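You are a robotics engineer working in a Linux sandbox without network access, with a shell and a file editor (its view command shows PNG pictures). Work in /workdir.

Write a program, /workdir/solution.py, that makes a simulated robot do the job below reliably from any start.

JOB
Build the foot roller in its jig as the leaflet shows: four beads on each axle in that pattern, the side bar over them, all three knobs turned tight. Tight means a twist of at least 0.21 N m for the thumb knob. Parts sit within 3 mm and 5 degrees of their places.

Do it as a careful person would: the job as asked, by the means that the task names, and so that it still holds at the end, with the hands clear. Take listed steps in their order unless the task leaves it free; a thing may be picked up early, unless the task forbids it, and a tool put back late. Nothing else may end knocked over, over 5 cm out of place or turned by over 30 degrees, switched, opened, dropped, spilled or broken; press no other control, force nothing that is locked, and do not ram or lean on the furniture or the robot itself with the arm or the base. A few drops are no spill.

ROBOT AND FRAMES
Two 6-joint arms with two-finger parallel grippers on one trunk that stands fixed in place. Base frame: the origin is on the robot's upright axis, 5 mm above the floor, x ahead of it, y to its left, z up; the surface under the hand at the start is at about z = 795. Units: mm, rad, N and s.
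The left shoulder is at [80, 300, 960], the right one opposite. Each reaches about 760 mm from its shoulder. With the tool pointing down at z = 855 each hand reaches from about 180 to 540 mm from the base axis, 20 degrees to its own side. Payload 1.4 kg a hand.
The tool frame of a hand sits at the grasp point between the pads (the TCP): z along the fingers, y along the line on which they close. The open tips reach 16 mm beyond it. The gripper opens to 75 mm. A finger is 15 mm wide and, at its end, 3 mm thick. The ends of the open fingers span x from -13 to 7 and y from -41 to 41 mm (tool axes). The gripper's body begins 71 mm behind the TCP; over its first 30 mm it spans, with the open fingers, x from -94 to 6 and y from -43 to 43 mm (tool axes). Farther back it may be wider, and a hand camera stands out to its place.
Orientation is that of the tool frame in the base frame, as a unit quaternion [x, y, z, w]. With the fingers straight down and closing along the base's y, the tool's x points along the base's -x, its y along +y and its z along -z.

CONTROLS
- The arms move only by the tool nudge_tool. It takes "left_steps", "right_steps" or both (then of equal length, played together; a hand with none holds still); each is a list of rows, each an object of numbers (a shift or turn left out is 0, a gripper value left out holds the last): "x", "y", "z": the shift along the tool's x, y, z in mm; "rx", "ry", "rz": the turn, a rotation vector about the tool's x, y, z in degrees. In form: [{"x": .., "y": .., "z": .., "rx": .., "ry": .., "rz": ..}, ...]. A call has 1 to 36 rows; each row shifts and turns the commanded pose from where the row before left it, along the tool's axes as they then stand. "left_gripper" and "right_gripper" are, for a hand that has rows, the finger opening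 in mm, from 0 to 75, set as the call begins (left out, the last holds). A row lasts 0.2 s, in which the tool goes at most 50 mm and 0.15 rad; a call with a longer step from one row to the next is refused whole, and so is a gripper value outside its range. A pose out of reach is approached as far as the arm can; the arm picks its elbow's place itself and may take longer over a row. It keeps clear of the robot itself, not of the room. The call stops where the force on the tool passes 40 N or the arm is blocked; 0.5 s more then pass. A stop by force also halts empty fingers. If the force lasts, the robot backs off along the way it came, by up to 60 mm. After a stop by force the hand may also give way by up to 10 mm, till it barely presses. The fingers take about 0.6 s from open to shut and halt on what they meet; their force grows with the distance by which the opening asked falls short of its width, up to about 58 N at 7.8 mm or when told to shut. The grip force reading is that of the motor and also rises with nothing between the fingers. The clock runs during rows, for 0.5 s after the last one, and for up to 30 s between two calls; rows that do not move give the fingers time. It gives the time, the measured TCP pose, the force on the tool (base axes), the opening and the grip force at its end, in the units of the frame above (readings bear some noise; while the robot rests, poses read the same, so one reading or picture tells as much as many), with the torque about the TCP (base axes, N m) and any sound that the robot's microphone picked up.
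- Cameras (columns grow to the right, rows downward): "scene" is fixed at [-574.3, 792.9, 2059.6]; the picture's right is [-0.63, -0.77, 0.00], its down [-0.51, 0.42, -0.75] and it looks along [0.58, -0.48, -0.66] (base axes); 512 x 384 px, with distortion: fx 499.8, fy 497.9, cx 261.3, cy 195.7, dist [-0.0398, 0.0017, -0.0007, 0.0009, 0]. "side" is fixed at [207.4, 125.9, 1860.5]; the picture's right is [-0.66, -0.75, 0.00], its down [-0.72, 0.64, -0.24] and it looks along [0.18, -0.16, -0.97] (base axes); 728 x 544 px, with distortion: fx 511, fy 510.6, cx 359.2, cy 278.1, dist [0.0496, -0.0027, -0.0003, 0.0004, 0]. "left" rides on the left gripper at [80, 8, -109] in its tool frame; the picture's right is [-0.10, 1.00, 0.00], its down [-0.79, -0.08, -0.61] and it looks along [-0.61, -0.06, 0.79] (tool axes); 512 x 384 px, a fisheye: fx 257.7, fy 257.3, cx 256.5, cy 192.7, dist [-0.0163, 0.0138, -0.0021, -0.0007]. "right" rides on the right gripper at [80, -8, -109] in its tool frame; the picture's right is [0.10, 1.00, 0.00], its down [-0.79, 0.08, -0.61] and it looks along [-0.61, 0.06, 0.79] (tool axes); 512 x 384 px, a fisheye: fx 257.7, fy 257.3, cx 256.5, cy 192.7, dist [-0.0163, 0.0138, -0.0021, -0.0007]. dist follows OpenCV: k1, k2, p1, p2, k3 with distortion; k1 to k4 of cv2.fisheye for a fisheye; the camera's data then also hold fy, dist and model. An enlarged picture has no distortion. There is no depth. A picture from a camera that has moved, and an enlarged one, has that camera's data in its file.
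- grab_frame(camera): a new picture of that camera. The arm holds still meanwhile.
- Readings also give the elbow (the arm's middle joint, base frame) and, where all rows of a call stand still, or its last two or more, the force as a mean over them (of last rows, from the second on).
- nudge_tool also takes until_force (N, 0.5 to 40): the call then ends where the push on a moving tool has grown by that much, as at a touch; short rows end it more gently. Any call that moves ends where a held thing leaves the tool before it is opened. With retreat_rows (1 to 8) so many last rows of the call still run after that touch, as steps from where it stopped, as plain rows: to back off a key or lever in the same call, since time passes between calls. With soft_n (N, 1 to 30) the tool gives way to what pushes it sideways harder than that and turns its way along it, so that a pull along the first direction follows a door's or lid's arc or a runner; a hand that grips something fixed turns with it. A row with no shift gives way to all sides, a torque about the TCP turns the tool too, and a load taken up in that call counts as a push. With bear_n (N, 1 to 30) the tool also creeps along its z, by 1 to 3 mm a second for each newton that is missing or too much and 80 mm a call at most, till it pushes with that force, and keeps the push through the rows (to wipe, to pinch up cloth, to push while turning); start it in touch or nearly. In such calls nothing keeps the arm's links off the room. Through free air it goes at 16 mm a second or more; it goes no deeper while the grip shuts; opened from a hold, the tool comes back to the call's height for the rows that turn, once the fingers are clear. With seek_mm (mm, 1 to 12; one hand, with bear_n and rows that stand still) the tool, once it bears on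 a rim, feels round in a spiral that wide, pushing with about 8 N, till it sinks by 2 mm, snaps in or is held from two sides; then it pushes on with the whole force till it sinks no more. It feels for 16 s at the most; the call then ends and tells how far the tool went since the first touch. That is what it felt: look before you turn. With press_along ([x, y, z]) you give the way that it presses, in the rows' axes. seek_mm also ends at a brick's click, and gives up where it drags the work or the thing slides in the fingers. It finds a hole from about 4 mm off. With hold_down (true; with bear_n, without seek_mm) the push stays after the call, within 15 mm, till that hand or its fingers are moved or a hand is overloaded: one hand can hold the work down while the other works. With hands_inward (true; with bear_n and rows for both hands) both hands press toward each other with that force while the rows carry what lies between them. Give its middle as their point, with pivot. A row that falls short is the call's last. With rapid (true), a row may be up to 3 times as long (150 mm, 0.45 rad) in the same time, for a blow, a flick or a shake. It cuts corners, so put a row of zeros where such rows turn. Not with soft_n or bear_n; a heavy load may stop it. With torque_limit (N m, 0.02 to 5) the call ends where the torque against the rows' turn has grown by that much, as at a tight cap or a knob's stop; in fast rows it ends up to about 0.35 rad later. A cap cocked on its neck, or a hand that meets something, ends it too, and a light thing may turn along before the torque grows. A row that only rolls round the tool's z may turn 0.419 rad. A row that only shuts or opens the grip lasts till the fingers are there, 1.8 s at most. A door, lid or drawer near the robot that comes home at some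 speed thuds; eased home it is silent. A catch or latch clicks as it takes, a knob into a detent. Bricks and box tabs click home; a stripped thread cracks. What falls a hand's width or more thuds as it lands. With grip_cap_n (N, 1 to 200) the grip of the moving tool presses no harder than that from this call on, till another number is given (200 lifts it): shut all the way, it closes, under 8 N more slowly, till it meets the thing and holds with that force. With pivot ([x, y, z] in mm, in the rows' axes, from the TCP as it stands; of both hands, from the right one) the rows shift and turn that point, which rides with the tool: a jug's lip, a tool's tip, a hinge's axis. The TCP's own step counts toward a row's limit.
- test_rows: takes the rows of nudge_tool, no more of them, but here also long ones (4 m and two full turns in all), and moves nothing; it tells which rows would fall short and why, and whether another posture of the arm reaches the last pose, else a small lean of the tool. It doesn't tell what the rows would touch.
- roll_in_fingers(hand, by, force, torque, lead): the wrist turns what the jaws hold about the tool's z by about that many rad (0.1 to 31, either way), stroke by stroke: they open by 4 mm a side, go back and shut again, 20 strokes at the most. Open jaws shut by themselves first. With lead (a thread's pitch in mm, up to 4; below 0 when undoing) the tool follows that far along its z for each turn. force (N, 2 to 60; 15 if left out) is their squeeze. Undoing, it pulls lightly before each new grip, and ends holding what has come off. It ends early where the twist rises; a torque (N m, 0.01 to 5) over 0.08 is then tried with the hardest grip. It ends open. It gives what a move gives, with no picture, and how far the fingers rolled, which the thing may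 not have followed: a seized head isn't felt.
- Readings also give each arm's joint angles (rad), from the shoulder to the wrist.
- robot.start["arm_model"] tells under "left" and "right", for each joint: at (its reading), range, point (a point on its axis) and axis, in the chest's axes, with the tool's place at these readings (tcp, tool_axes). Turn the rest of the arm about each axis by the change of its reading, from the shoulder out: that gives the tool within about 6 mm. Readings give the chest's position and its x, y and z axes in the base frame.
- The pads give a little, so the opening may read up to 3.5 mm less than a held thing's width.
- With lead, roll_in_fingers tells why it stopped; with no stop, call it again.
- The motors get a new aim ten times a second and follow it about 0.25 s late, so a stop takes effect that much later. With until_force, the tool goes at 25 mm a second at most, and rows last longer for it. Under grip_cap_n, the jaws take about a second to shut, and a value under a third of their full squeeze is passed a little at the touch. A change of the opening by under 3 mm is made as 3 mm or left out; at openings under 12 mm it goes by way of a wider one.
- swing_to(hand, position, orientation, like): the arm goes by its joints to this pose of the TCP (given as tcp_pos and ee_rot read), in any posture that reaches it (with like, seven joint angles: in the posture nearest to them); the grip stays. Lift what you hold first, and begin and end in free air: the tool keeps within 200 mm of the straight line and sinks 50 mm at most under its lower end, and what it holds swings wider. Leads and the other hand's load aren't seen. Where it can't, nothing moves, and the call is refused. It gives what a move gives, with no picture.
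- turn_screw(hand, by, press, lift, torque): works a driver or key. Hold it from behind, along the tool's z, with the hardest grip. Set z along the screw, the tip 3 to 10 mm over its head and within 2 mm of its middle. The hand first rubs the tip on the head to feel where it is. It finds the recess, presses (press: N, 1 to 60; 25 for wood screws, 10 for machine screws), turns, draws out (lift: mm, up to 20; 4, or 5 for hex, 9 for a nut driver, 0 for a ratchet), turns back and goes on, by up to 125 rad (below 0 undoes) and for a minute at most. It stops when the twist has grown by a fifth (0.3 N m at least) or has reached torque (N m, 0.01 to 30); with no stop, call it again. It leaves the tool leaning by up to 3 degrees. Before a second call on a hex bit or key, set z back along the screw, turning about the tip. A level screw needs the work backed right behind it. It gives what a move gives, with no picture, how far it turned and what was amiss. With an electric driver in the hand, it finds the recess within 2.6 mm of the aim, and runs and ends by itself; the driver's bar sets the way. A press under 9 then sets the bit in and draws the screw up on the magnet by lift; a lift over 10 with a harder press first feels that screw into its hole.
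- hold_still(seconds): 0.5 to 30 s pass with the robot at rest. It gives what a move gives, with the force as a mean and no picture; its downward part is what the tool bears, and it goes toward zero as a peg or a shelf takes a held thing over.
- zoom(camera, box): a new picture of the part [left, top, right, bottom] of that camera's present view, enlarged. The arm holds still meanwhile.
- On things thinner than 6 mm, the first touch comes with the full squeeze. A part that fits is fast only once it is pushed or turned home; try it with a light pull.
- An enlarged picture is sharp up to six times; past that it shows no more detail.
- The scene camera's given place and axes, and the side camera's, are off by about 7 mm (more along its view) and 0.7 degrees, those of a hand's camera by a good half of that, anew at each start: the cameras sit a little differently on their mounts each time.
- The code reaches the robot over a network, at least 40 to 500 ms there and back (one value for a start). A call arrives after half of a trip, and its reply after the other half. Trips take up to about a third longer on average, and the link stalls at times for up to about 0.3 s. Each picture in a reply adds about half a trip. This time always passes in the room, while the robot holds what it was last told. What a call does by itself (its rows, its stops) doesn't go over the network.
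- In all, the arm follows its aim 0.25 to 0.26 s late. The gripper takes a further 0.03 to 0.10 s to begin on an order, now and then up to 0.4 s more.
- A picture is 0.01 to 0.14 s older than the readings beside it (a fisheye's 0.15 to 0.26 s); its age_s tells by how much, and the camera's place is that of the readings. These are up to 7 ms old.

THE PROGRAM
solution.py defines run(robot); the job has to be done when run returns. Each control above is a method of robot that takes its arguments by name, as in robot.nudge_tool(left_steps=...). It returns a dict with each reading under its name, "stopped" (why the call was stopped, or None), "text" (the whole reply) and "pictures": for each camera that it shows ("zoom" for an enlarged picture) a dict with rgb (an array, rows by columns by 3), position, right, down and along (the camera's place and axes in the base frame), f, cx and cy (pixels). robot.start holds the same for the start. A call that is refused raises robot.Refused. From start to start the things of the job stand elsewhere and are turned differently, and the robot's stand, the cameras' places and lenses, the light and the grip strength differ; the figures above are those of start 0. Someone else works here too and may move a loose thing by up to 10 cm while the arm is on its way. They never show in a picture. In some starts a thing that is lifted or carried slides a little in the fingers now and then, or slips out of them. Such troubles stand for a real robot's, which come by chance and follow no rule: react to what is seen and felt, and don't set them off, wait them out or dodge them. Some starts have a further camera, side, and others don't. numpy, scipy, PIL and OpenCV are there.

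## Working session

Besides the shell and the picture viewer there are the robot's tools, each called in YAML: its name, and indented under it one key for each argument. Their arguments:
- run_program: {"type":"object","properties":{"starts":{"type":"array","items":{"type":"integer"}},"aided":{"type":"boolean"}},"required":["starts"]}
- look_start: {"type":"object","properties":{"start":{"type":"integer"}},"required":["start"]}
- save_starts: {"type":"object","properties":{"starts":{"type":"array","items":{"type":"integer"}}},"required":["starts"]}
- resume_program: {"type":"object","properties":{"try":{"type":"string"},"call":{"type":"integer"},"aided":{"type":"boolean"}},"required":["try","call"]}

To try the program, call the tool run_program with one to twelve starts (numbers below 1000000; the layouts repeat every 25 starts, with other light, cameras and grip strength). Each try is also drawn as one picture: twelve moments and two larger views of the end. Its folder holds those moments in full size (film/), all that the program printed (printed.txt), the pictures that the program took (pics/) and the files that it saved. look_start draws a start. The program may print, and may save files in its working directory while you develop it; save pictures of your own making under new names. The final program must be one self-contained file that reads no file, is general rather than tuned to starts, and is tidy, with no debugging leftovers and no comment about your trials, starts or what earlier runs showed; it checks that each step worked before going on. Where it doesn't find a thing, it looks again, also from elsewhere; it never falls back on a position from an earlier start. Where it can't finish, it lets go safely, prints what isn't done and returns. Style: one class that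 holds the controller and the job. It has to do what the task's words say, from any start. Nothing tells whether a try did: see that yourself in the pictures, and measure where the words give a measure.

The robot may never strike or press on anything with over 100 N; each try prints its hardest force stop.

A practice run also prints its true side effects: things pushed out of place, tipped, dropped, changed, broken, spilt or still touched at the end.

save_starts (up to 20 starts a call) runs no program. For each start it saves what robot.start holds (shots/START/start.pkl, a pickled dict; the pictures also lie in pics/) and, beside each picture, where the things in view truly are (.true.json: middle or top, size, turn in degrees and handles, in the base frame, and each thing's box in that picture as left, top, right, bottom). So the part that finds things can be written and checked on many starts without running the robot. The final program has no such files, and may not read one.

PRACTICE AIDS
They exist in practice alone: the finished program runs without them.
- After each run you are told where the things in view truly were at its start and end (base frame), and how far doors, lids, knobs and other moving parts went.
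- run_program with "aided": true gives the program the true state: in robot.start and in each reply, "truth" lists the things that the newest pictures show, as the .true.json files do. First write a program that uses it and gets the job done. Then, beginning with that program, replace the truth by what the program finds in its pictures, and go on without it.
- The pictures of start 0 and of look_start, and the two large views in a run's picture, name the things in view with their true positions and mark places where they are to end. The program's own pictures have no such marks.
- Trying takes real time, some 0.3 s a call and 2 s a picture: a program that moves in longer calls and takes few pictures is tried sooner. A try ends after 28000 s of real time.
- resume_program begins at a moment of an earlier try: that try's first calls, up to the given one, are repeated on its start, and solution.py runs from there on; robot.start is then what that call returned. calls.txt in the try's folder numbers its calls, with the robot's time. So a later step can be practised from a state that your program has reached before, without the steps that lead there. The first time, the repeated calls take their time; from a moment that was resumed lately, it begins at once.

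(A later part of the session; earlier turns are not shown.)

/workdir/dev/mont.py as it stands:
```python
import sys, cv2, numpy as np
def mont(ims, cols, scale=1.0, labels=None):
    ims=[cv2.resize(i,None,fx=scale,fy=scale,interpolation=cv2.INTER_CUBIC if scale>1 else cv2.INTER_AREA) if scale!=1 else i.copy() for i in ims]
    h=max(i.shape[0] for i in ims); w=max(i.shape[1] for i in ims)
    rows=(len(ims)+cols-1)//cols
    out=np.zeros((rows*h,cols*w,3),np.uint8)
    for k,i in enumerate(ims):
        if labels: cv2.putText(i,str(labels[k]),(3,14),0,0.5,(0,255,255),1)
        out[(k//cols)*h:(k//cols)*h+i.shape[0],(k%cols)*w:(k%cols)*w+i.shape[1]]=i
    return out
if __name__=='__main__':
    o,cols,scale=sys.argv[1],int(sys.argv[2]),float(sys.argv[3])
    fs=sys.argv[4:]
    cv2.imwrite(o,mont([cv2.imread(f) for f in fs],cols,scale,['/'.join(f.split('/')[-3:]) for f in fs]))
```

```bash
cd /workdir; cat src/e_plan.py; cat src/b_shapes.py
```

```text
# ---------------------------------------------------------------- planning

LEANS = (0, 15, 30, 35, 40, 45, 50, 55, 60, 65)
HOVER = 55
# How far each joint usually lands from where a small step should take it.
JOINT_SCATTER = np.array([1.6, 4, 6, 4, 3, 3]) / 1000


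def clearance(room, arm, q, gap):
    """How far the hand, its load and the forearm stay from everything in the room."""
    pose, joints, _ = chain(arm, true_joints(arm, q, np.zeros(6)))
    seat = shoulder_seat(arm)
    tool = seat @ pose
    local = apply(inv(tool), room.points[norm(room.points - apply(tool, -70 * EZ)) < 220])
    least = np.minimum(finger_distance(local, gap), body_distance(local) - 3).min(initial=60)
    if room.load:
        least = min(least, thing_distance(room.load, local).min(initial=60))
    body = apply(tool, hand_outline(gap)[8:])
    links = apply(seat, np.vstack([np.linspace(joints[2], joints[3], 9), joints[4]]))
    tall = room.points[room.points[:, 2] > links[:, 2].min() - 70][::4]
    return min(least, np.min(body[:, 2] - floor_at(room.frame, body)) - 2, norm(tall[:, None] - links).min(initial=200) - 42)


def posture_cost(arm, q):
    """Grows as joints near their limits, as the arm straightens and as it reaches across."""
    return 20 * np.sum(np.maximum(0.25 - joint_room(arm, q), 0)) + 0.7 * (abs(q[4]) + abs(q[5])) + 4 * max(abs(q[0]) - 0.8, 0)


def grip_at(shape, lean):
    """Where the tool is, in a part's own axes, when it holds the part."""
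    turn = tool_turn(0, lean * DEG)
    return rigid(turn, shape.waist * EZ - 5 * turn[:, 2])


def all_grips(shape):
    """Grips across the width at any lean and, for a small part, the one across its two ends."""
    reach = 180 if shape is KNOB else 90
    grips = [grip_at(shape, lean) for lean in range(-reach, reach, 10)]
    return grips if shape is BAR else grips + [rigid(rot(EX * np.pi / 2), 5 * EY)]


def best_of(options):
    return max(options, key=lambda option: option.merit, default=None)


def grasp_of(room, arm, thing, grip, tight=False):
    """The best pose in which an arm can take a thing with that grip, or set it down; None if there is none.

    In a tight place the fingers open less, grip higher up and may brush what is beside the thing.
    """
    shape, options = thing.shape, []
    width = shape.width if abs(grip[2, 1]) < 0.7 else 2 * shape.foot
    gap, least_rise, margin = (width + 9, 4, -1) if tight else (width + 14, 0, 2)
    for tool in thing.pose @ np.array(shape.turns) @ grip:
        if tool[2, 2] > -0.2 or abs(tool[2, 1]) > 0.55:
            continue
        up, tips = unit(EZ - tool[2, 1] * tool[:3, 1]), apply(tool, hand_outline(gap)[:8])
        rise = max(np.max(floor_at(room.frame, tips) + 3.5 - tips[:, 2]) / up[2], least_rise)
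        tool, spare = shifted(tool, rise * up), 12
        for height in (0, 20, HOVER):
            q = posture_for(arm, shifted(tool, height * up)) if rise < shape.leeway else None
            spare = -9 if q is None else min(spare, clearance(room, arm, q, gap))
            if spare < margin:
                break
        else:
            repeats = sum(norm(difference(tool, other) / np.repeat([0.5, 30], 3)) < 1 for other in room.failed)
            options.append(Record(arm=arm, thing=thing, grip=grip, tool=tool, up=up, width=width, gap=gap,
                                  merit=spare - 0.7 * rise - 10 * abs(tool[2, 1]) - posture_cost(arm, q) - 7 * repeats))
    return best_of(options)


def heading_of(tool):
    return unit(np.cross(tool[:3, 1], EZ))


def goals_of(part, grip):
    """The poses in which a part may come down its axle, and what speaks against each.

    The bar may come with its far end raised, which takes less reach; it levels out on the studs.
    """
    for goal, pitch in product(part.pose @ np.array(part.shape.turns[:len(SPINS)]),
                               range(0, 14, 2) if part.shape is BAR else [0]):
        hinge = rigid(shift=goal[:3, 3] + AXLES[0] * heading_of(goal @ grip) - part.shape.foot * EZ)
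        yield hinge @ rigid(rot(-pitch * DEG * (goal @ grip)[:3, 1])) @ inv(hinge) @ goal, 1.5 * pitch


def descents(room, arm, part, grip):
    """For each goal of a held part, the way down its axle and how low it gets; None where there is no way."""
    shape, ways = part.shape, []
    top = room.frame.pose[2, 3] + STUD_TOP + shape.foot - part.pose[2, 3]
    needed = np.clip(top - 44, 0, 57)
    lookout = unit((part.pose[:3, 3] - arm.base * [1, -1, 1]) * [1, 1, 0])
    for goal, drawback in goals_of(part, grip):
        lowest, strain = np.inf, 0
        for height in np.linspace(top + 9, 0, int(top / 9) + 2):
            q = posture_for(arm, shifted(goal, height * EZ) @ grip)
            spare = -1 if q is None else clearance(room, arm, q, shape.width + 10)
            if spare < 3:
                break
            lowest, strain = height, max(strain, posture_cost(arm, q) + (height >= needed) * max(8 - spare, 0))
        drawback += 6 * (heading_of(goal @ grip) @ lookout) ** 2 + 15 * max(grip[2, 2] + 0.72, 0) + (lowest / 24) ** 2
        ways.append(Record(arm=arm, grip=grip, goal=goal, top=top, lowest=lowest, sweep=0, strain=strain,
                           merit=-strain - drawback) if lowest <= needed else None)
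    return ways


def sweeps(ways, steps):
    """Those of a knob's ways from which the hand can turn on clockwise by so many steps."""
    for first in range(len(ways)):
        stretch = (ways + ways)[first:first + steps + 1]
        if all(stretch):
            way, strain = stretch[0], max(each.strain for each in stretch)
            yield Record(**vars(way) | dict(sweep=steps * SPIN, strain=strain, merit=way.merit + way.strain - strain))


def descent(room, arm, part, grip):
    ways = descents(room, arm, part, grip)
    return best_of(sweeps(ways, 7) if part.shape is KNOB else filter(None, ways))


def holds(room, arms, part):
    """For each arm and grip that can bring a part to its seat, the best way down; merits count from the best of all."""
    ways = list(filter(None, (descent(room, arm, part, grip_at(part.shape, lean)) for arm in arms for lean in LEANS)))
    return [Record(**vars(way) | dict(merit=way.merit - best_of(ways).merit)) for way in ways]


def stroke(room, arms, part):
    """The way to turn a knob that gets far at a time without strain."""
    strokes = [way for arm in arms for lean in (30, 40, 50, 55)
               for ways in [descents(room, arm, part, grip_at(KNOB, lean))]
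               for steps in range(4, 15) for way in sweeps(ways, steps)]
    return max(strokes, key=lambda way: way.sweep / SPIN - 1.5 * way.strain)


def free_spots(room, arm, count):
    """Spots on the board that are far from everything and in easy reach."""
    spots = GROUND[::20, ::20][on_board(room.frame, GROUND[::20, ::20]) > 40] + BOARD * EZ
    free = np.minimum(norm(spots[:, None, :2] - room.points[::5, :2]).min(axis=1), 80)
    return spots[np.argsort(0.15 * abs(norm((spots - arm.base)[:, :2]) - 380) - free)[:count]]


def moves(room, arms, thing, ways, tight):
    """Ways to put a thing down where it can be taken in one of the ways, or at least stands more upright."""
    shape, options = thing.shape, []
    lifts = [list(filter(None, (grasp_of(room, arm, thing, grip, tight) for grip in all_grips(shape)))) for arm in arms]
    for tilt in shape.tilts:
        for own in filter(None, lifts):
            for spot in free_spots(room, own[0].arm, 4 if tilt else 20):
                for rest, spin in product(lying_at(shape, spot, [tilt], 8), SPINS[:18 if shape is BAR else 1:3]):
                    place = Record(shape=shape, pose=rest @ spin)
                    if thing_distance(place, room.points).min() > 12:
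                        options += moves_to(room, place, own, ways)
        if options and best_of(options).merit > -50:
            break
    return options


def moves_to(room, place, lifts, ways):
    pairs = [(lift, drop) for lift in lifts if (drop := grasp_of(room, lift.arm, place, lift.grip))]
    rest = place.pose
    if 0.85 < rest[2, 2] < 0.99:
        rest = rigid(shift=(*rest[:2, 3], BOARD + place.shape.foot))
    onward = [grasp.merit + way.merit for way in ways
              if pairs and (grasp := grasp_of(room, way.arm, Record(shape=place.shape, pose=rest), way.grip))]
    if ways and not onward and rest[2, 2] < lifts[0].thing.pose[2, 2] + 0.05:
        return []
    gain = max(onward, default=-100 if ways else 12) + 20 * (rest[2, 2] - 1)
    return [Record(lift=lift, drop=drop, merit=gain + lift.merit + drop.merit / 2 - 20) for lift, drop in pairs]


def between(arm, start, goal, reach):
    """Postures from start to goal, so close that the tool goes about that far from one to the next."""
    poses = [chain(arm, q)[0] for q in np.linspace(start, goal, 5)]
    steps = 4 * np.array([difference(a, b) for a, b in zip(poses, poses[1:])])
    count = max(333 * norm(steps[:, :3]).max(), norm(steps[:, 3:]).max()) / reach
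    return list(np.linspace(start, goal, int(count) + 2)[1:])


def route(room, arm, goal, gap):
    """Postures that lead to a goal: well clear of everything, no higher than need be and without tipping the load."""
    direct = [arm.joints] + between(arm, arm.joints, goal, 25)
    poses = [chain(arm, q)[0] for q in direct]
    ends = [(poses[i], clearance(room, arm, direct[i], gap)) for i in (0, -1)]
    levels = [end[2, 3] for end, _ in ends]
    heights = np.unique(np.r_[levels, np.arange(min(levels), 340 - arm.level[2, 3], 25)])
    places, postures, costs = [], [], []
    for i, (pose, upright) in enumerate(zip(poses, unit(np.linspace(poses[0][2, :3], poses[-1][2, :3], len(poses))))):
        tipped = pose[:3, :3] @ upright
        turn = rot(unit(np.cross(tipped, EZ)) * angle_between(tipped, EZ)) @ pose[:3, :3]
        wanted = min([25] + [spare - 3 + 0.4 * norm((pose - end)[:2, 3]) for end, spare in ends])
        for j, height in enumerate(heights):
            q = solve_joints(arm, rigid(turn, (*pose[:2, 3], height)))
            places.append((i, j))
            postures.append(np.clip(q, *arm.limits.T))
            costs.append(max(wanted - clearance(room, arm, postures[-1], gap), 0) ** 2 / 10
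                         + 10 * max(0.03 - joint_room(arm, q).min(), 0) + (height - heights[0]) / 5000 + 0.001)
    places, postures = np.array(places), np.array(postures)
    links = (norm(places[:, None] - places) < 1.5) * (norm(postures[:, None] - postures) + costs)
    first, last = np.searchsorted(heights, levels) + [0, len(places) - len(heights)]
    onward = sparse.csgraph.dijkstra(links, indices=last, return_predecessors=True)[1]
    path = [first]
    while path[-1] != last:
        path.append(onward[path[-1]])
    return postures[path[1:]]


def trim_step(effects, miss):
    """The joint step that best removes a small miss; as joints stick and slip, few of them take part."""
    options = []
    for used in product((0, 1), repeat=6):
        part = effects * used
        step = np.linalg.solve(part.T @ part + 100 * np.eye(6), part.T @ miss)
        options.append((10 * np.sum((miss - part @ step) ** 4) + np.sum((part * JOINT_SCATTER) ** 2), step))
    return min(options[1:], key=lambda each: each[0])[1]


def vantage(room, arm, point, blockers, rival):
    """A posture from which an arm's camera sees a point past the blockers, across a rival line of sight."""
    options = []
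    seat = camera_seat(arm)
    for heading, lean, aside, away in product(range(-120, 121, 20), (0, 15, 30, 45, 60), (-0.5, 0, 0.5),
                                              (220, 280, 340, 400)):
        turn = tool_turn(heading * DEG, lean * DEG)
        sight = turn @ seat[:3, :3] @ unit(np.array([aside, -0.33, 1]))
        q = posture_for(arm, rigid(turn, point - away * sight - turn @ seat[:3, 3]), margin=0.1)
        if q is not None:
            level = unit(sight * [1, 1, 0])
            poor = 10 * (level @ rival) ** 2 + 6 * (level @ room.frame.pose[:3, 0]) ** 8 + abs(lean - 40) / 20
            options.append((away / 60 + poor + posture_cost(arm, q) / 2, q, sight))
    for _, q, sight in sorted(options, key=lambda each: each[0]):
        ray = point - sight * np.c_[40:200:10]
        apart = norm(blockers[:, None] - apply(true_pose(arm, q, arm.slack), HAND_SKIN)).min()
        hidden = norm(blockers[:, None] - ray[3:]).min() < 18 or any(
            thing_distance(thing, ray).min() < 10 for thing in room.things if thing.shape is KNOB)
        if apart > 70 and not hidden and clearance(room, arm, q, 0) > 40:
            return q
    return None


# ---------------------------------------------------------------- shapes

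def swept(profile, creases=(), core=(0, 0), at=(0, 0, 0), sides=40, grain=3):
    """Edge pieces of a (radius, height) profile that runs from the top down, round a rectangular core.

    Each row holds a piece's middle, its direction, the normals of its two faces and whether it is a crease.
    """
    rings, sharp = [profile[0]], [False]
    for i, (a, b) in enumerate(zip(profile, profile[1:]), 1):
        pieces = int(abs(a[1] - b[1]) // grain) + 1
        rings += list(np.linspace(a, b, pieces + 1)[1:])
        sharp += [False] * (pieces - 1) + [i in creases]
    angles = (np.arange(sides + 1) + 0.5) * 2 * np.pi / sides
    outward = np.c_[np.cos(angles), np.sin(angles), 0 * angles]
    path = np.c_[np.sign(outward) * [*core, 0] + at, outward]
    path = np.vstack([np.linspace(a, b, int(norm(a - b) // 5) + 1, endpoint=False) for a, b in zip(path, path[1:])])
    corners = np.array([path[:, :3] + max(r, 0.01) * path[:, 3:] + h * EZ for r, h in rings])
    around, down = np.roll(corners, -1, axis=1) - corners, np.diff(corners, axis=0)
    faces = unit(np.cross(down, around[1:] + around[:-1]))
    marks = np.array(sharp)[:, None, None] + 0 * corners[..., :1]
    level = np.dstack([(corners + around / 2)[1:-1], unit(around[1:-1]), faces[:-1], faces[1:], marks[1:-1]])
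    upright = np.dstack([corners[:-1] + down / 2, -unit(down), np.roll(faces, 1, axis=1), faces, 0 * marks[1:]])
    edges = np.vstack([level.reshape(-1, 13), upright.reshape(-1, 13)])
    convex = np.sum(np.cross(edges[:, 6:9], edges[:, 9:12]) * edges[:, 3:6], axis=1) > 0.02
    return edges[convex | (edges[:, 12] > 0)]


def mirrored(profile):
    return profile + [(r, -h) for r, h in profile[::-1]]


def make_shape(name, edges, blocks, **more):
    """Blocks are rounded slabs that fill the shape: x, y, bottom, top, radius and half the core's sides.

    A part also has the width and the height (waist) at which it is gripped, how much higher that may be
    (leeway), the grip's force, its weight, how far its foot is under its middle, the radius of a close look
    at it (span), the turns that leave it looking the same, how well it has to be lined up (turn, shift)
    and the tilts, in degrees, at which it can be put down.
    """
    skin = [swept([(0, top), (r / 2, top), (r, top), (r, low), (0, low)], (1,), core, (x, y, 0), 16)[:, :3]
            for x, y, low, top, r, *core in blocks]
    edges = np.random.default_rng(0).permutation(np.vstack(edges))
    return Record(name=name, edges=edges, fine_edges=edges, blocks=np.array(blocks, float),
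                  skin=np.unique(np.vstack(skin).round(), axis=0), **more)


def make_bead(name, shoulder, creases):
    profile = mirrored([(6.6, 9), (6.6, 12.2), (7.4, 13)] + shoulder)
    creases = [i for crease in creases for i in (crease, len(profile) - 1 - crease)]
    return make_shape(name, [swept(profile, creases)], [(0, 0, -13, 13, 17, 0, 0), (0, 0, -9, 9, 21, 0, 0)],
                      width=42, waist=0, leeway=10.5, squeeze=30, weight=0.2, foot=13, span=40,
                      turns=SPINS + [FLIP @ spin for spin in SPINS], tolerance=[0.03, 0.03, 0.15, 0.9, 0.9, 2.5],
                      tilts=(0, 30, 90))


SPIN = 10 * DEG
SPINS = [rigid(rot(-EZ * SPIN * i)) for i in range(36)]
FLIP = rigid(rot(EY * np.pi))
AXLES = (-60, 0, 60)
SLAB_CORE = (83, 15.5)
SHOULDER, STUD_TOP = 106, 130
GROOVED = make_bead("grooved bead", [(17.7, 13), (20.8, 10.3)], (1, 3))
# The grooves themselves show only in enlarged pictures.
GROOVED.fine_edges = make_bead("grooves", [(18, 13), (21, 10.4), (18, 7.8), (21, 5.2), (18, 2.6), (21, 0.05)], (1, 3)).edges
KNOBBLY = make_bead("knobbly bead", [(17.5, 13), (19.5, 11), (20.3, 8)], (1,))
SMOOTH = make_bead("smooth bead", [(16, 13), (18.5, 12.3), (20.3, 10.5), (21, 8)], (1,))
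KNOB = make_shape("thumb knob",
                  [swept([(0, 11.5), (13.2, 11.5), (14.4, 10.3), (14.4, 1.2), (8.5, 1.2)]),
                   swept([(8.5, 1.2), (8.5, -11.2), (0, -11.2)], grain=0.7)],
                  [(0, 0, 1, 11.5, 14.5, 0, 0), (0, 0, -11.5, 2, 8.5, 0, 0)],
                  width=29, waist=6, leeway=9.5, squeeze=30, weight=0.1, foot=11.5, span=28,
                  turns=SPINS, tolerance=[0.03, 0.03, 0.15, 0.6, 0.6, 2], tilts=(0, 15, 70, 100))
BAR = make_shape("side bar",
                 [swept(mirrored([(0, 8), (12, 8)]), (1, 2), SLAB_CORE, sides=24)]
                 + [swept([(3.8, -8), (3.3, -7.5), (3.3, 7.5), (3.8, 8)], (1, 2), at=x * EX, sides=24) for x in AXLES],
                 [(0, 0, -8, 8, 12, *SLAB_CORE)], width=55, waist=1, leeway=6.5, squeeze=55, weight=1.0, foot=8, span=110,
                 turns=SPINS[::18], tolerance=[0.02, 0.02, 0.009, 0.7, 0.7, 2], tilts=(0,))
STUD = [(0, STUD_TOP), (1.9, STUD_TOP), (2.8, STUD_TOP - 0.9), (2.8, SHOULDER)]
# The lower bar with its axles, and the jig: two brackets and, on the robot's side (y), two battens.
FRAME = make_shape("frame",
                   [swept(STUD, at=x * EX, sides=24, grain=0.7) for x in AXLES]
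                   + [swept([(2.8, SHOULDER), (5, SHOULDER), (5.9, SHOULDER - 1), (5.9, 0)], at=x * EX, sides=24)
                      for x in AXLES] + [swept([(0, 0), (12, 0), (12, -1)], (1,), SLAB_CORE, sides=24)],
                   [(0, 0, -16, 0, 12, *SLAB_CORE)] + [(x, 0, 0, SHOULDER, 6, 0, 0) for x in AXLES]
                   + [(x, 0, SHOULDER, STUD_TOP, 3, 0, 0) for x in AXLES]
                   + [(x, 0, -16, -3, 1, 23, 38) for x in (-82, 82)] + [(x, 98, -16, -7, 1, 4, 31) for x in (-32, 32)])
BOARD = 8.0


def thing_distance(thing, points):
    """Roughly how far points lie outside a thing; negative inside."""
    x, y, z = apply(inv(thing.pose), points).T
    return np.min([np.maximum(np.hypot(np.maximum(abs(x - a) - long, 0), np.maximum(abs(y - b) - wide, 0)) - r,
                              np.maximum(low - z, z - top))
                   for a, b, low, top, r, long, wide in thing.shape.blocks], axis=0).T


def on_board(frame, points):
    """How far inside the edge of the jig's base board points lie."""
    return np.min([300, 135] - abs(apply(inv(frame.pose), points)[..., :2] - [0, 61]), axis=-1)


def finger_distance(points, gap):
    """Roughly how far points, in tool axes, lie outside the fingers."""
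    x, y, z = points.T
    beyond = abs(y) - gap / 2
    thickness = np.interp(z, [-50, -20, 0, 14], [25, 10, 5, 3])
    slope = np.interp(x, [-94, -75, -55, -37, -5], [-56, -50, -38, -20, 15])
    return np.max([-beyond, beyond - thickness, x - 6, -94 - x, 0.75 * (z - slope), -66 - z], axis=0).T


# Boxes (least and greatest corner, tool axes) round the palm, the wrist, the camera's stalk and the camera.
HAND_BOXES = np.array([[[-95, -48, -92], [6, 48, -64]], [[-94, -34, -205], [-12, 34, -92]],
                       [[-12, -13, -127], [70, 13, -116]], [[66, -19, -136], [95, 19, -107]]])
HAND_SKIN = np.vstack([list(product(*np.linspace(*box, 4).T)) for box in HAND_BOXES]
                      + [list(product((-15, 6), (-30, 0, 30), (-40, -13, 14)))])
# Points that fence off an arm's pedestal and the beam under it, counted from the pedestal's foot.
PEDESTAL = np.array([(80 * np.cos(a), 80 * np.sin(a), z) for a in np.arange(-1.6, 1.7, 0.2) for z in range(0, 200, 20)]
                    + list(product((60, 80, 100), range(-300, 300, 20), (20, 40, 60))))


def body_distance(points):
    """How far points, in tool axes, lie outside the rest of the hand."""
    return np.min([np.maximum(low - points, points - high).max(axis=-1) for low, high in HAND_BOXES], axis=0)


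def hand_outline(gap):
    """The points of the hand that can come lowest, in tool axes."""
    tips = [(x, side * (gap / 2 + y), 14) for x in (-6, 6) for y in (0, 3) for side in (-1, 1)]
    return np.vstack([tips] + [list(product(*box.T)) for box in HAND_BOXES[:2]]
                     + [(80 + 15 * np.cos(a), y, -121 + 15 * np.sin(a)) for a in (0, np.pi / 2) for y in (-19, 19)])
```

```bash
cd /workdir; cat dev/lib.py dev/x_dev.py dev/x_j.py dev/mk.sh; cat dev/mv.py
```

```text
import sys, pickle, glob, os
sys.path.insert(0,'/workdir/dev')
from mont import mont
def load_src(g, parts=None):
    for f in sorted(glob.glob('/workdir/src/*.py')):
        if parts is None or os.path.basename(f)[0] in parts:
            exec(compile(open(f).read(),f,'exec'),g)
load_src(globals())
np.set_printoptions(precision=2, suppress=True, linewidth=220)
def ld(p): return pickle.load(open(p,'rb'))
def bgr(v): return np.ascontiguousarray(v.rgb[:,:,::-1])
ALL=(0,1,3,5,8,12,15,18,19,20,22,23)
SH={'grooved roller bead':GROOVED,'knobbly roller bead':KNOBBLY,'smooth roller bead':SMOOTH,'thumb knob':KNOB,'roller side bar':BAR}
def dset(s):
    arms,sp,th,V=ld(f'/workdir/dev/d{s}.pkl'); M={}
    for v in V:
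        v.tones=tones_of(v.rgb,1.1 if v.fisheye is None else .6)
        if v.tag=='survey':
            if v.hand not in M: mask_hand(v,camera_seat(arms[v.hand]),2.5); M[v.hand]=v.open
            v.open=M[v.hand]
        else: v.open=np.pad(np.ones(np.array(v.rgb.shape[:2])-8,np.uint8),4)
        v.hands=[(v.tools[h],v.gaps[h]) for h in v.tools] if v.tag!='survey' else []
    return arms,sp,th,V
def draw(v,things,im=None,col=(0,255,0),others=(),k=1):
    if im is None: im=cv2.resize(bgr(v),None,fx=k,fy=k,interpolation=cv2.INTER_CUBIC)
    for t in things:
        p,_=visible_edges(t,v,others,600)
        for u in project(v,apply(t.pose,p)): cv2.circle(im,tuple(int(x) for x in np.clip(((u+.5)*k-.5)*16,-1e5,1e5)),16,col,-1,cv2.LINE_AA,4)
    return im
def tilt(T): return np.arccos(np.clip(T[2,2],-1,1))/DEG

def rviews(d):
    V=ld(d+'/views.pkl')
    for v in V: v.tones=tones_of(v.rgb,1.1 if v.fisheye is None else .6)
    return V
def untone(im): return np.clip(np.exp(np.nan_to_num(im)@np.linalg.inv(np.float32([[0.3, 1.5, 0], [0.5, -1.5, 1.5], [0.2, 0, -1.5]])))-20,0,255).astype(np.uint8)[:,:,::-1].copy()
def cellxy(p): return (int((p[1]+640)/2),int((p[0]-160)/2))
SHAPES={x.name:x for x in (GROOVED,KNOBBLY,SMOOTH,KNOB,BAR,FRAME)}
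class Up(pickle.Unpickler):
    def persistent_load(s,n): return SHAPES[n]
def ld(p): return Up(open(p,'rb')).load()
def vw(run):
    out={}
    with open(f'/workdir/runs/{run}/views.pkl','rb') as f:
        while f.peek(1): out.update({v.call:v for v in Up(f).load()})
    return out
def toned(v):
    if v.rgb.ndim<3: v.rgb,v.open=cv2.imdecode(v.rgb,1),cv2.imdecode(v.open,0)
    if not hasattr(v,'tones'): v.tones=tones_of(v.rgb,1.1 if v.fisheye is None else .6)
    return v
def ck(run,call):
    c=max(int(f.split('ck_')[1][:-4]) for f in glob.glob(f'/workdir/runs/{run}/ck_*.pkl') if int(f.split('ck_')[1][:-4])<=call); return Record(**ld(f'/workdir/runs/{run}/ck_{c}.pkl'))
def dd(a,b): x=difference(a,b); return '[%.1f %.1f %.1f | %.1f %.1f %.1f]'%(*(x[:3]/DEG),*x[3:])
def drawfit(V,start,f,anchors,others=()):
    out=[]
    for i,v in enumerate(V):
        m=rigid(shift=start[:3,3]); C=stepped(m,f.state[6*i+6:6*i+12])@inv(m) if anchors else np.eye(4)
        T=[Record(shape=t.shape,pose=C@t.pose) for t in (f,*anchors)]
        out.append(np.ascontiguousarray(draw(v,T,others=T+[o for o in others if not any(o is a for a in anchors)])[::-1,::-1]))
    return out
def nm(t): return '%s(%.0f,%.0f,%.0f t%.0f)'%(t.shape.name.replace('thumb knob','T').replace('side bar','B')[0],*t.pose[:3,3],tilt(t.pose))+('/%.2f'%t.score if hasattr(t,'score') else '')
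def job(run,call):
    J=FootRollerJob.__new__(FootRollerJob); vars(J).update(vars(ck(run,call))); J.frame.pose=J.frame.pose@SPINS[18*(J.frame.pose[0,1]>0)]; return J
def tours(run):
    T=[]; last=None
    for v in vw(run).values():
        if v.tag=='tour':
            if last!='tour' or (v.hand=='left' and T[-1][-1].hand=='right'): T.append([])
            T[-1].append(v)
        last=v.tag
    return T


import pickle, time, os, traceback, hashlib
np.set_printoptions(precision=2, suppress=True, linewidth=220)
SHAPES={x.name:x for x in (GROOVED,KNOBBLY,SMOOTH,KNOB,BAR,FRAME)}
def TP(p,az,t): return rigid(tool_turn(az*DEG,t*DEG),p)
def slim(v): return Record(**{k:x for k,x in vars(v).items() if k not in ('tones',)})
def dd(a,b): x=difference(a,b); return '[%.1f %.1f %.1f | %.1f %.1f %.1f]'%(*(x[:3]/DEG),*x[3:])
class Pk(pickle.Pickler):
    def persistent_id(s,o): return o.name if isinstance(o,Record) and hasattr(o,'skin') else None
class Up(pickle.Unpickler):
    def persistent_load(s,n): return SHAPES[n]
def dump(o,p):
    with open(p,'wb') as f: Pk(f).dump(o)
def key_of(r): return hashlib.md5(repr([np.round(r[k],3).tolist() for k in ('left_tcp_pos','right_tcp_pos','left_joint angles')]).encode()).hexdigest()[:10]
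def nm(t): return '%s(%.0f,%.0f,%.0f t%.0f)'%(t.shape.name.replace('thumb knob','T').replace('side bar','B')[0],*t.pose[:3,3],np.arccos(np.clip(t.pose[2,2],-1,1))/DEG)
_fit=fit; D=[]
def fit(thing,views,*a,**k):
    f=_fit(thing,views,*a,**k)
    if views and not k.get('group') and all(v.fisheye is None for v in views) and f.score>=getattr(views[0],'best',Record(score=-1)).score:
        views[0].best=f; views[0].first=getattr(views[0],'first',thing.pose); f.regs=[v.reg for v in views if hasattr(v,'reg')]
        for i,v in enumerate(views):
            v.fits=[Record(shape=t.shape,pose=t.pose,score=f.score) for t in (f,*getattr(v,'known',()))]; v.others=[] if f.regs else list(k.get('others',())); v.start=views[0].first
    return f
_register=register
def register(v,t,known):
    v.raw=v.pose; c=_register(v,t,known); v.reg=(c@t.pose-t.pose)[:3,3]; v.known=[Record(shape=k.shape,pose=k.pose) for k in known]; return c
def tagged(name):
    g=getattr(FootRollerJob,name)
    def w(s,*a,**k):
        old=s.tag; s.tag=(old+'.' if old else '')+name.replace('first_',''); n=len(s.shots)
        try: return g(s,*a,**k)
        finally:
            for v in s.shots[n:]:
                if hasattr(v,'best'):
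                    f=v.best; s.say('  fit@%d'%v.call,v.tag.split('.')[-1],'%.2f'%f.score,dd(f.pose,v.first),*([apply(inv(s.frame.pose),f.pose[:3,3]).round(1),np.ravel(f.regs).round(1)] if f.regs else [])); del v.best
            s.tag=old
    setattr(FootRollerJob,name,w)
for _n in ('first_tour','tour','take','see_load','height_of','tighten','enter'): tagged(_n)
_print=print
def print(*a,**k):
    _print(*a,**k)
    if 'file' not in k and D: D[0].say('PRINT',*a)
class Dev(FootRollerJob):
    SKIP=('robot','reply','f','shots','data','moves','views','kept','t0','resumed')
    def __init__(s, robot):
        s.f=open('log.txt','w'); s.shots=[]; s.data=[]; s.moves=[]; s.calls=0; s.tag=''; s.t0=time.time(); s.resumed=robot.start['clock']>0
        if s.resumed:
            s.robot,s.reply=robot,robot.start; vars(s).update(Up(open(open('/workdir/dev/resume.txt').read().strip(),'rb')).load())
            FootRollerJob.note(s,robot.start)
        else: super().__init__(robot)
        s.L,s.R=s.arms; D.append(s)
    def state(s): return {k:v for k,v in vars(s).items() if k not in s.SKIP}
    def checkpoint(s,name=''):
        st=s.state(); st['lenses']={k:{**v,'rgb':np.broadcast_to(np.zeros((1,1,0),np.uint8),(384,512,0))} for k,v in s.lenses.items()}
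        dump(st,'ck_%d.pkl'%s.calls); s.say('CK',name)
    def survey(s):
        if s.resumed: return
        p='/workdir/dev/cache/%s.pkl'%key_of(s.robot.start)
        if CACHE and os.path.exists(p):
            st=Up(open(p,'rb')).load()
            for a,b in zip(s.arms,st['arms']):
                a.faults,a.level,a.stations=b.faults,b.level,b.stations
                s.play(a,[solve_joints(a,shifted(a.command,[-30,20*a.side,80]))]+[a.stations[-1]]*4,gap=0)
            for k in ('things','frame','clutter'): setattr(s,k,st[k])
        else:
            super().survey()
            try: dump(s.state(),p)
            except OSError: pass
        s.say('frame',s.frame.pose[:3,3],round(bearing(s.frame.pose[:3,0])/DEG),round(s.frame.score,2),getattr(s,'miss',0))
    def find_parts(s,views):
        super().find_parts(views); s.flush(); s.say('parts',' '.join(nm(t)+'/%.2f'%t.score for t in s.things))
    def add(s,part):
        s.flush(); s.checkpoint('STEP %d %s t=%.0f'%(len(s.built),part.shape.name,time.time()-s.t0)); super().add(part)
    def take(s,g):
        s.say('take',g.arm.name,nm(g.thing),'lean %.0f head %.0f merit %.1f'%(np.arccos(-g.grip[2,2])/DEG,bearing(g.tool[:3,2]-g.tool[:3,0])/DEG,g.merit)); super().take(g); s.say(' gap',g.arm.gap,'load',dd(inv(g.arm.load.pose),g.grip) if g.thing.shape is BAR else (g.arm.load.pose[:3,2:].T.ravel()))
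    def set_down(s,g): s.say('set_down',nm(g.thing)); super().set_down(g)
    def post_lookout(s,w):
        super().post_lookout(w); o=s.partner(w.arm); T=w.goal@w.grip
        s.say(' way lean %.0f head %.0f low %.0f sweep %.0f merit %.1f'%(np.arccos(-T[2,2])/DEG,bearing(T[:3,2]-T[:3,0])/DEG,w.lowest,w.sweep/DEG,w.merit),'eye',(tool_pose(o)@camera_seat(o))[:3,3].round())
    def settle(s,a,goal,tol,pivot=(0,0,0),tries=10):
        c=s.calls; ok=super().settle(a,goal,tol,pivot,tries); H=rigid(shift=pivot)
        if not ok or 'tighten' not in s.tag: s.say('  settle',ok,s.calls-c,dd(tool_pose(a)@H,goal@H))
        return ok
    def sink(s,a,*k,**kw):
        x=super().sink(a,*k,**kw); s.say('  sink %.1f'%x,s.reply[a.name+'_contact_force']); return x
    def stir(s,a,g):
        c=s.calls; T=tool_pose(a); super().stir(a,g); s.say('  stir',s.calls-c,dd(tool_pose(a),T))
    def twist(s,a,w,ang,**k):
        x=super().twist(a,w,ang,**k); s.say('  twist %.0f %.2f g %.1f'%(ang/DEG,x,a.gap)); return x
    def say(s,*a): print('[%d %.0f]'%(s.calls,s.reply['clock']),*a,file=s.f,flush=True)
    def note(s,o):
        s.calls+=1; before=[a.joints for a in s.arms]; super().note(o)
        s.moves.append((s.calls,s.tag,[(a.aim,a.joints,b,o[a.name+'_contact_force'],o[a.name+'_ft_torque'],a.gap) for a,b in zip(s.arms,before)]))
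        if o['stopped']: s.say('STOP',o['stopped'])
        e=s.extra()
        if e: s.say('TEXT',e)
    def extra(s): return ' | '.join(x for x in s.reply['text'].split('\n') if not x.startswith(('left_','right_','chest','clock','right joints','left joints')))
    def show(s,a,tag=''):
        h=a.name; s.say(tag,'at',tool_pose(a)[:3,3].round(1),'lag',np.round((a.aim-aim_for(a,a.joints,0))*1000).astype(int),'F',s.reply[h+'_contact_force'],'T',s.reply[h+'_ft_torque'],'g',a.gap,s.reply[h+'_grasp_force'])
    def look(s,*a,**k):
        v=super().look(*a,**k); s.calls+=1; v.tag=s.tag; v.call=s.calls; v.fits=[]; s.shots.append(v); return v
    def flush(s):
        s.kept=[]
        for v in s.shots:
            w=slim(v); w.rgb=cv2.imencode('.jpg',v.rgb,[cv2.IMWRITE_JPEG_QUALITY,97,cv2.IMWRITE_JPEG_SAMPLING_FACTOR,cv2.IMWRITE_JPEG_SAMPLING_FACTOR_444])[1] if v.fisheye is None else cv2.imencode('.png',v.rgb)[1]; w.open=cv2.imencode('.png',v.open)[1]; s.kept.append(w)
        s.shots=[]
        with open('views.pkl','ab') as f: Pk(f).dump(s.kept)
        s.kept=[]
    def save(s):
        s.flush(); dump((s.arms,s.data,s.moves),'data.pkl')
CACHE=False
def run(robot):
    d=Dev(robot)
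    try: main(d)
    except Exception: d.say(traceback.format_exc()); print(traceback.format_exc()[-300:])
    finally: d.save()
def main(d):
    d.build(); d.say('END t=%.0f'%(time.time()-d.t0))
#!/bin/bash
cd /workdir; if [ -z "$1" ]; then cat src/*.py > solution.py; else cat src/*.py dev/x_dev.py dev/x_$1.py > solution.py; fi; python3 -c "import solution"
from lib import *
ims=[]
for a in sys.argv[3:]:
    run,calls=a.split(':'); V=vw(run.replace('s','_start'))
    for c in calls.split(','):
        v=toned(V[int(c)]); k=float(sys.argv[2])/v.rgb.shape[0]
        im=draw(v,v.fits,others=list(v.fits)+getattr(v,'others',[]),k=k) if v.fits else cv2.resize(bgr(v),None,fx=k,fy=k)
        im=np.ascontiguousarray(im[::-1,::-1]); cv2.putText(im,'%s:%s %s'%(run,c,'%.2f'%v.fits[0].score if v.fits else ''),(3,14),0,.45,(0,255,255)); ims.append(im)
n=int(sys.argv[1]); h=max(i.shape[0] for i in ims); w=max(i.shape[1] for i in ims)
ims=[np.pad(i,((0,h-i.shape[0]),(0,w-i.shape[1]),(0,0))) for i in ims]; ims+=[ims[0]*0]*(-len(ims)%n)
cv2.imwrite('/workdir/v/a.png',np.vstack([np.hstack(ims[i:i+n]) for i in range(0,len(ims),n)]))
```

```bash
cd /workdir; grep -n "" runs/031_start69/log.txt | sed -n '/STEP 13/,$p' | cut -d: -f2- | cut -c1-190 | head -130
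```

```text
[515 1001] CK STEP 13 thumb knob t=2171
[515 1001] take right T(296,-79,19 t0) lean 30 head 44 merit 12.0
[522 1026]   settle True 1 [0.1 0.0 -0.1 | 0.6 -0.8 -0.4]
[525 1030]   fit@525 see_load 0.50 [-1.2 1.3 -0.0 | -0.9 -2.5 2.5]
[525 1030]   fit@520 take 0.58 [-0.1 0.2 0.0 | -1.2 -0.2 0.7]
[525 1030]  gap 28.9 load [-0.53  0.   -0.85  3.8   0.08  6.57]
[529 1043]  way lean 32 head 34 low 0 sweep 70 merit -4.5 eye [240. 142. 299.]
[532 1044]   fit@531 see_load 0.41 [1.6 -1.8 0.0 | 3.2 1.4 -2.3] [  2.1  -3.1 146.6] [ 1.7  1.5  0.2  0.8 -0.1 -0.8]
[535 1049]   settle True 3 [0.6 -1.0 2.6 | -0.3 0.1 -0.5]
[537 1049]   fit@536 see_load 0.42 [-0.4 -0.4 -0.1 | 0.2 0.2 0.0] [  0.2   0.3 145. ] [ 1.6  1.8  0.3  0.8 -0.5 -0.4]
[537 1049]   settle True 0 [0.2 -1.5 2.5 | -0.0 0.3 -0.4]
[538 1054]   sink 6.9 [-3.5, -1.5, 3.4]
[540 1054]   fit@539 see_load 0.42 [-0.0 0.5 0.0 | 0.2 -0.0 1.1] [  0.1   0.1 139.1] [ 1.7  1.6  0.2  1.1 -0.3  0.5]
[541 1059]   twist 70 0.07 g 28.9
[545 1062]   fit@544 height_of 0.49 [0.2 0.0 0.0 | -0.3 0.2 5.7] [  0.2   0.3 139.2] [ 1.5  1.9  0.3 -0.2  0.3 -0.7]
[552 1089]   twist 140 0.05 g 28.9
[556 1103]   twist 140 0.09 g 29.1
[560 1117]   twist 140 0.05 g 29.1
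[564 1131]   twist 140 0.05 g 28.9
[568 1145]   twist 140 0.12 g 28.6
[571 1146]   fit@570 height_of 0.51 [0.1 -0.0 -0.0 | 0.0 0.4 3.6] [  0.4   0.  137.1] [-1.7  2.6 -0.  -0.6  1.1 -0.9]
[574 1162]   twist 140 0.03 g 28.9
[578 1176]   twist 140 0.06 g 29.1
[582 1190]   twist 140 0.05 g 28.9
[586 1204]   twist 140 0.07 g 28.9
[590 1218]   twist 140 0.04 g 28.9
[593 1219]   fit@592 height_of 0.46 [-0.0 0.0 -0.0 | 0.0 0.4 1.8] [  0.4   0.  135.3] [-1.8  2.2 -0.1 -0.9  0.9 -0.6]
[596 1234]   twist 140 0.09 g 29.1
[600 1249]   twist 140 0.07 g 29.1
[604 1263]   twist 140 0.07 g 28.9
[608 1273]   twist 23 0.10 g 28.6
[609 1275]   twist 23 0.10 g 28.6
[610 1277]   twist 23 0.09 g 28.6
[611 1279]   twist 23 0.06 g 28.6
[612 1281]   twist 23 0.07 g 28.6
[613 1283]   twist 23 0.07 g 28.6
[617 1293]   twist 23 0.07 g 29.1
[618 1295]   twist 23 0.09 g 29.1
[619 1297]   twist 23 0.07 g 29.1
[620 1299]   twist 23 0.10 g 29.1
[621 1301]   twist 23 0.12 g 29.1
[622 1303]   twist 23 0.32 g 29.1
[625 1304]   fit@624 height_of 0.55 [0.1 -0.1 0.0 | -0.1 0.8 -0.1] [  0.8   0.2 133.4] [-1.7  2.3  0.  -0.5  0.9 -1. ]
[628 1315]   twist 23 0.58 g 28.6
[632 1322]   twist 23 0.75 g 29.1
[636 1324]   fit@635 height_of 0.52 [0.1 0.2 -0.0 | -0.2 0.3 -0.5] [  0.2   0.3 133. ] [-1.4  2.2  0.   1.7 -0.4 -1.3]
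[636 1324] CK STEP 14 thumb knob t=3051
[636 1324] take right T(328,-294,19 t0) lean 30 head -4 merit 11.9
[641 1340]   settle True 1 [0.0 -0.1 0.2 | -1.1 -0.1 -0.9]
[644 1345]   fit@644 see_load 0.52 [0.4 1.6 0.0 | -2.2 0.1 2.2]
[644 1345]   fit@639 take 0.60 [0.1 0.2 -0.0 | -0.4 -0.6 0.7]
[644 1345]  gap 28.6 load [-0.53 -0.01 -0.85  2.56  0.05  7.06]
[648 1358]  way lean 32 head 34 low 0 sweep 70 merit -4.6 eye [235.  82. 296.]
[651 1358]   fit@650 see_load 0.43 [0.6 -0.9 -0.0 | 1.7 -1.1 -0.5] [-62.5   0.1 150.2] [ 2.  -0.2 -1.   1.  -1.6 -0.1]
[654 1363]   settle True 3 [0.6 -0.3 1.4 | -0.2 0.2 0.9]
[656 1363]   fit@655 see_load 0.45 [-0.6 1.1 0.0 | -0.7 -0.9 0.6] [-60.9   0.8 147. ] [ 1.5  0.3 -0.9  1.3 -1.8 -0.1]
[657 1366]   settle True 1 [-0.5 0.6 3.8 | -0.1 -0.5 -0.7]
[659 1366]   fit@658 see_load 0.45 [-0.0 0.2 -0.0 | -0.8 -0.3 0.5] [-60.8   0.6 145.3] [ 2.2 -0.4 -1.2  1.  -1.8  0.2]
[660 1369]   settle True 1 [-0.7 0.3 5.3 | -0.2 -0.4 0.2]
[662 1369]   fit@661 see_load 0.42 [-0.1 0.2 -0.0 | -0.6 -0.6 0.2] [-61.    0.6 145.9] [ 1.9 -0.3 -1.2  1.  -1.9  0.1]
[664 1373]   settle True 2 [-0.6 0.3 5.7 | -0.2 -0.2 0.7]
[665 1376]   sink 2.9 [-3.3, 0.0, 5.5]
[667 1376]   fit@666 see_load 0.43 [0.5 -0.5 0.0 | 1.6 1.4 0.5] [-58.2  -1.8 143.8] [ 2.  -0.5 -1.1  1.1 -1.7  1.5]
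[670 1380]   fit@669 see_load 0.47 [-0.4 0.3 0.1 | -0.6 -1.0 -1.0] [-61.6   0.5 148.3] [ 2.1 -0.6 -1.3  1.1 -2.3  0.1]
[671 1383]   settle True 1 [-0.3 0.3 2.4 | -0.1 0.1 1.3]
[673 1383]   fit@672 see_load 0.44 [-0.1 0.9 -0.0 | -1.3 -0.1 0.9] [-60.1   1.3 147.7] [ 1.7 -0.1 -1.   0.7 -1.6  0.4]
[674 1386]   settle True 1 [-0.3 1.0 5.1 | -0.5 0.3 -0.7]
[676 1386]   fit@675 see_load 0.43 [0.5 -1.0 0.0 | 1.4 1.8 -0.8] [-57.7  -0.8 144. ] [ 1.7  0.  -0.9  0.7 -1.1  0.7]
[678 1390]   settle True 2 [0.2 0.3 1.6 | 0.2 -0.6 1.2]
[680 1390]   fit@679 see_load 0.46 [-0.4 0.5 0.0 | -0.7 -1.1 1.0] [-61.8   0.3 147.7] [ 1.7 -0.1 -1.   0.9 -1.5  1. ]
[681 1393]   settle True 1 [-0.2 0.8 3.7 | 0.0 -0.1 -0.2]
[682 1396]   sink 1.4 [-4.3, -1.0, 5.0]
[684 1396]   fit@683 see_load 0.43 [0.2 -0.3 0.0 | 0.8 1.0 -0.2] [-58.2  -2.4 143.8] [ 1.8 -0.3 -1.   0.8 -1.3  1.5]
[687 1400]   fit@686 see_load 0.46 [0.1 -0.1 0.0 | 0.4 -0.7 -1.3] [-61.9   0.4 147.9] [ 1.7 -0.2 -1.   0.9 -2.3  0.4]
[690 1405]   settle True 3 [-0.4 -0.3 4.5 | -0.3 0.4 -1.1]
[692 1405]   fit@691 see_load 0.44 [-0.1 0.2 0.0 | -0.3 -0.0 -0.2] [-58.6  -0.5 144.2] [ 2.4 -0.9 -1.4  0.9 -2.1  0.1]
[692 1405]   settle True 0 [-0.5 -0.2 4.5 | -0.6 0.4 -1.3]
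[693 1409]   sink 1.8 [-4.2, -0.9, 5.1]
[695 1409]   fit@694 see_load 0.42 [-0.4 0.6 -0.0 | -1.4 -0.8 2.2] [-59.1  -0.9 144.6] [ 1.7 -0.5 -1.1  0.5 -2.1  1.6]
[698 1413]   fit@697 see_load 0.45 [-0.4 0.5 0.0 | -0.3 -0.9 -1.2] [-61.9   0.6 149.1] [ 1.7 -0.2 -1.   1.  -2.3 -0.3]
[699 1416]   settle True 1 [-0.6 1.5 0.2 | 0.1 0.1 -1.2]
[701 1416]   fit@700 see_load 0.45 [0.5 -1.7 0.1 | 4.6 3.9 -2.7] [-56.3  -3.3 141.7] [ 1.6  0.  -0.9  0.8 -2.1  0.4]
[708 1426]   settle True 7 [-0.7 -0.6 4.8 | -0.4 0.5 0.3]
[710 1426]   fit@709 see_load 0.47 [-1.3 1.2 -0.0 | -3.3 -1.7 1.8] [-62.4   4.9 147.5] [ 1.6 -0.  -1.   0.6 -1.1 -0.1]
[713 1431]   settle True 3 [-0.9 0.7 2.8 | -0.4 0.4 0.6]
[715 1431]   fit@714 see_load 0.44 [0.7 -0.6 0.1 | -0.0 0.0 0.3] [-60.4   1.4 146.4] [ 1.5 -0.  -1.   0.1 -1.4  0.5]
[715 1431]   settle True 0 [-0.2 0.1 2.9 | -0.2 0.5 0.9]
[716 1436]   sink 3.7 [-4.1, -1.3, 4.0]
[718 1436]   fit@717 see_load 0.43 [-0.2 0.7 0.0 | -0.9 -1.2 1.8] [-61.    0.5 144.5] [ 1.9 -0.6 -1.2  0.6 -1.4  1.4]
[721 1440]   fit@720 see_load 0.46 [1.4 -2.3 -0.0 | -1.7 -2.3 0.2] [-63.    0.3 151.1] [ 1.6 -0.1 -1.   0.9 -2.4 -0.2]
[725 1446]   settle True 4 [0.9 -1.4 -0.7 | 0.5 -0.4 -0.0]
[727 1446]   fit@726 see_load 0.44 [-1.7 1.4 0.0 | 6.1 4.1 -3.7] [-55.8  -5.9 141.7] [ 1.4  0.1 -0.9  1.1 -2.6  0.5]
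[730 1451]   settle True 3 [-0.5 0.7 0.1 | -0.1 -0.5 -0.3]
[732 1451]   fit@731 see_load 0.43 [-0.3 -0.3 0.1 | -0.6 1.4 -0.2] [-59.1   0.7 145. ] [ 1.7 -0.3 -1.1  0.8 -1.   0.1]
[734 1455]   settle True 2 [-0.4 0.2 1.8 | -0.4 0.1 1.5]
[736 1455]   fit@735 see_load 0.40 [1.3 -1.0 0.2 | 0.1 0.5 0.4] [-59.4   0.3 147.4] [ 1.2  0.2 -0.9 -0.  -1.2  0.9]
[738 1460]   settle True 2 [0.2 -0.5 3.3 | -0.3 -0.2 -1.0]
[739 1462]   sink 5.3 [-4.9, -0.6, 4.4]
[741 1462]   fit@740 see_load 0.46 [-2.6 2.6 0.1 | -4.2 -3.5 2.9] [-63.7   3.6 142.1] [ 0.8 -0.  -1.2  0.  -1.1  1. ]
[742 1467] PRINT Looking again, as the thumb knob doesn't go on its axle.
[743 1469] set_down T(328,-294,19 t0)
[746 1477] STOP stopped in row 11 (right hand): the force on the tool passed its limit at 43 N (the readings are from after the stop); the commanded pose is now the measured one
[746 1477] TEXT stops so far: 1, the hardest at 43 N | stopped in row 11 (right hand): the force on the tool passed its limit at 43 N (the readings are from after the stop); the commanded po
[747 1478] TEXT stops so far: 1, the hardest at 43 N
[748 1479] TEXT stops so far: 1, the hardest at 43 N
[749 1480] STOP stopped in row 2 (right hand): the force on the tool passed its limit at 40 N (the readings are from after the stop); the commanded pose is now the measured one
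[749 1480] TEXT stops so far: 2, the hardest at 43 N | stopped in row 2 (right hand): the force on the tool passed its limit at 40 N (the readings are from after the stop); the commanded pos
[750 1481] TEXT stops so far: 2, the hardest at 43 N
[750 1481]   settle False 3 [4.5 3.9 5.2 | -19.9 20.0 14.3]
[751 1483] TEXT stops so far: 2, the hardest at 43 N
[751 1483]   sink 0.2 [-7.8, 0.0, 10.2]
[752 1484] TEXT stops so far: 2, the hardest at 43 N
[753 1487] TEXT stops so far: 2, the hardest at 43 N
[754 1490] TEXT stops so far: 2, the hardest at 43 N
[755 1491] TEXT stops so far: 2, the hardest at 43 N
[756 1497] TEXT stops so far: 2, the hardest at 43 N
[757 1498] TEXT stops so far: 2, the hardest at 43 N
[759 1498]   fit@758 height_of 0.09 [-0.0 -0.1 0.0 | 0.6 -0.7 -1.3] [-60.6  -0.7 132.2] [ 0.6  2.  -0.9 -0.3 -0.8 -1.5]
[761 1498]   fit@760 height_of 0.05 [-0.0 -0.0 0.0 | 0.1 -0.1 9.4] [-60.1  -0.1 142.9] [ 0.8  2.1 -0.9 -0.5 -1.9 -1.7]
[762 1507] TEXT stops so far: 2, the hardest at 43 N
[763 1508] TEXT stops so far: 2, the hardest at 43 N
[765 1513] TEXT stops so far: 2, the hardest at 43 N
[766 1514] TEXT stops so far: 2, the hardest at 43 N
[768 1518] TEXT stops so far: 2, the hardest at 43 N
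[769 1518] TEXT stops so far: 2, the hardest at 43 N
[771 1524] TEXT stops so far: 2, the hardest at 43 N
[772 1525] TEXT stops so far: 2, the hardest at 43 N
[774 1531] TEXT stops so far: 2, the hardest at 43 N
[775 1532] TEXT stops so far: 2, the hardest at 43 N
[777 1536] TEXT stops so far: 2, the hardest at 43 N
```

```bash
cd /workdir/dev; export OMP_NUM_THREADS=1; python3 mv.py 4 300 031s69:666,667,740,741
```

```text
(no output)
```

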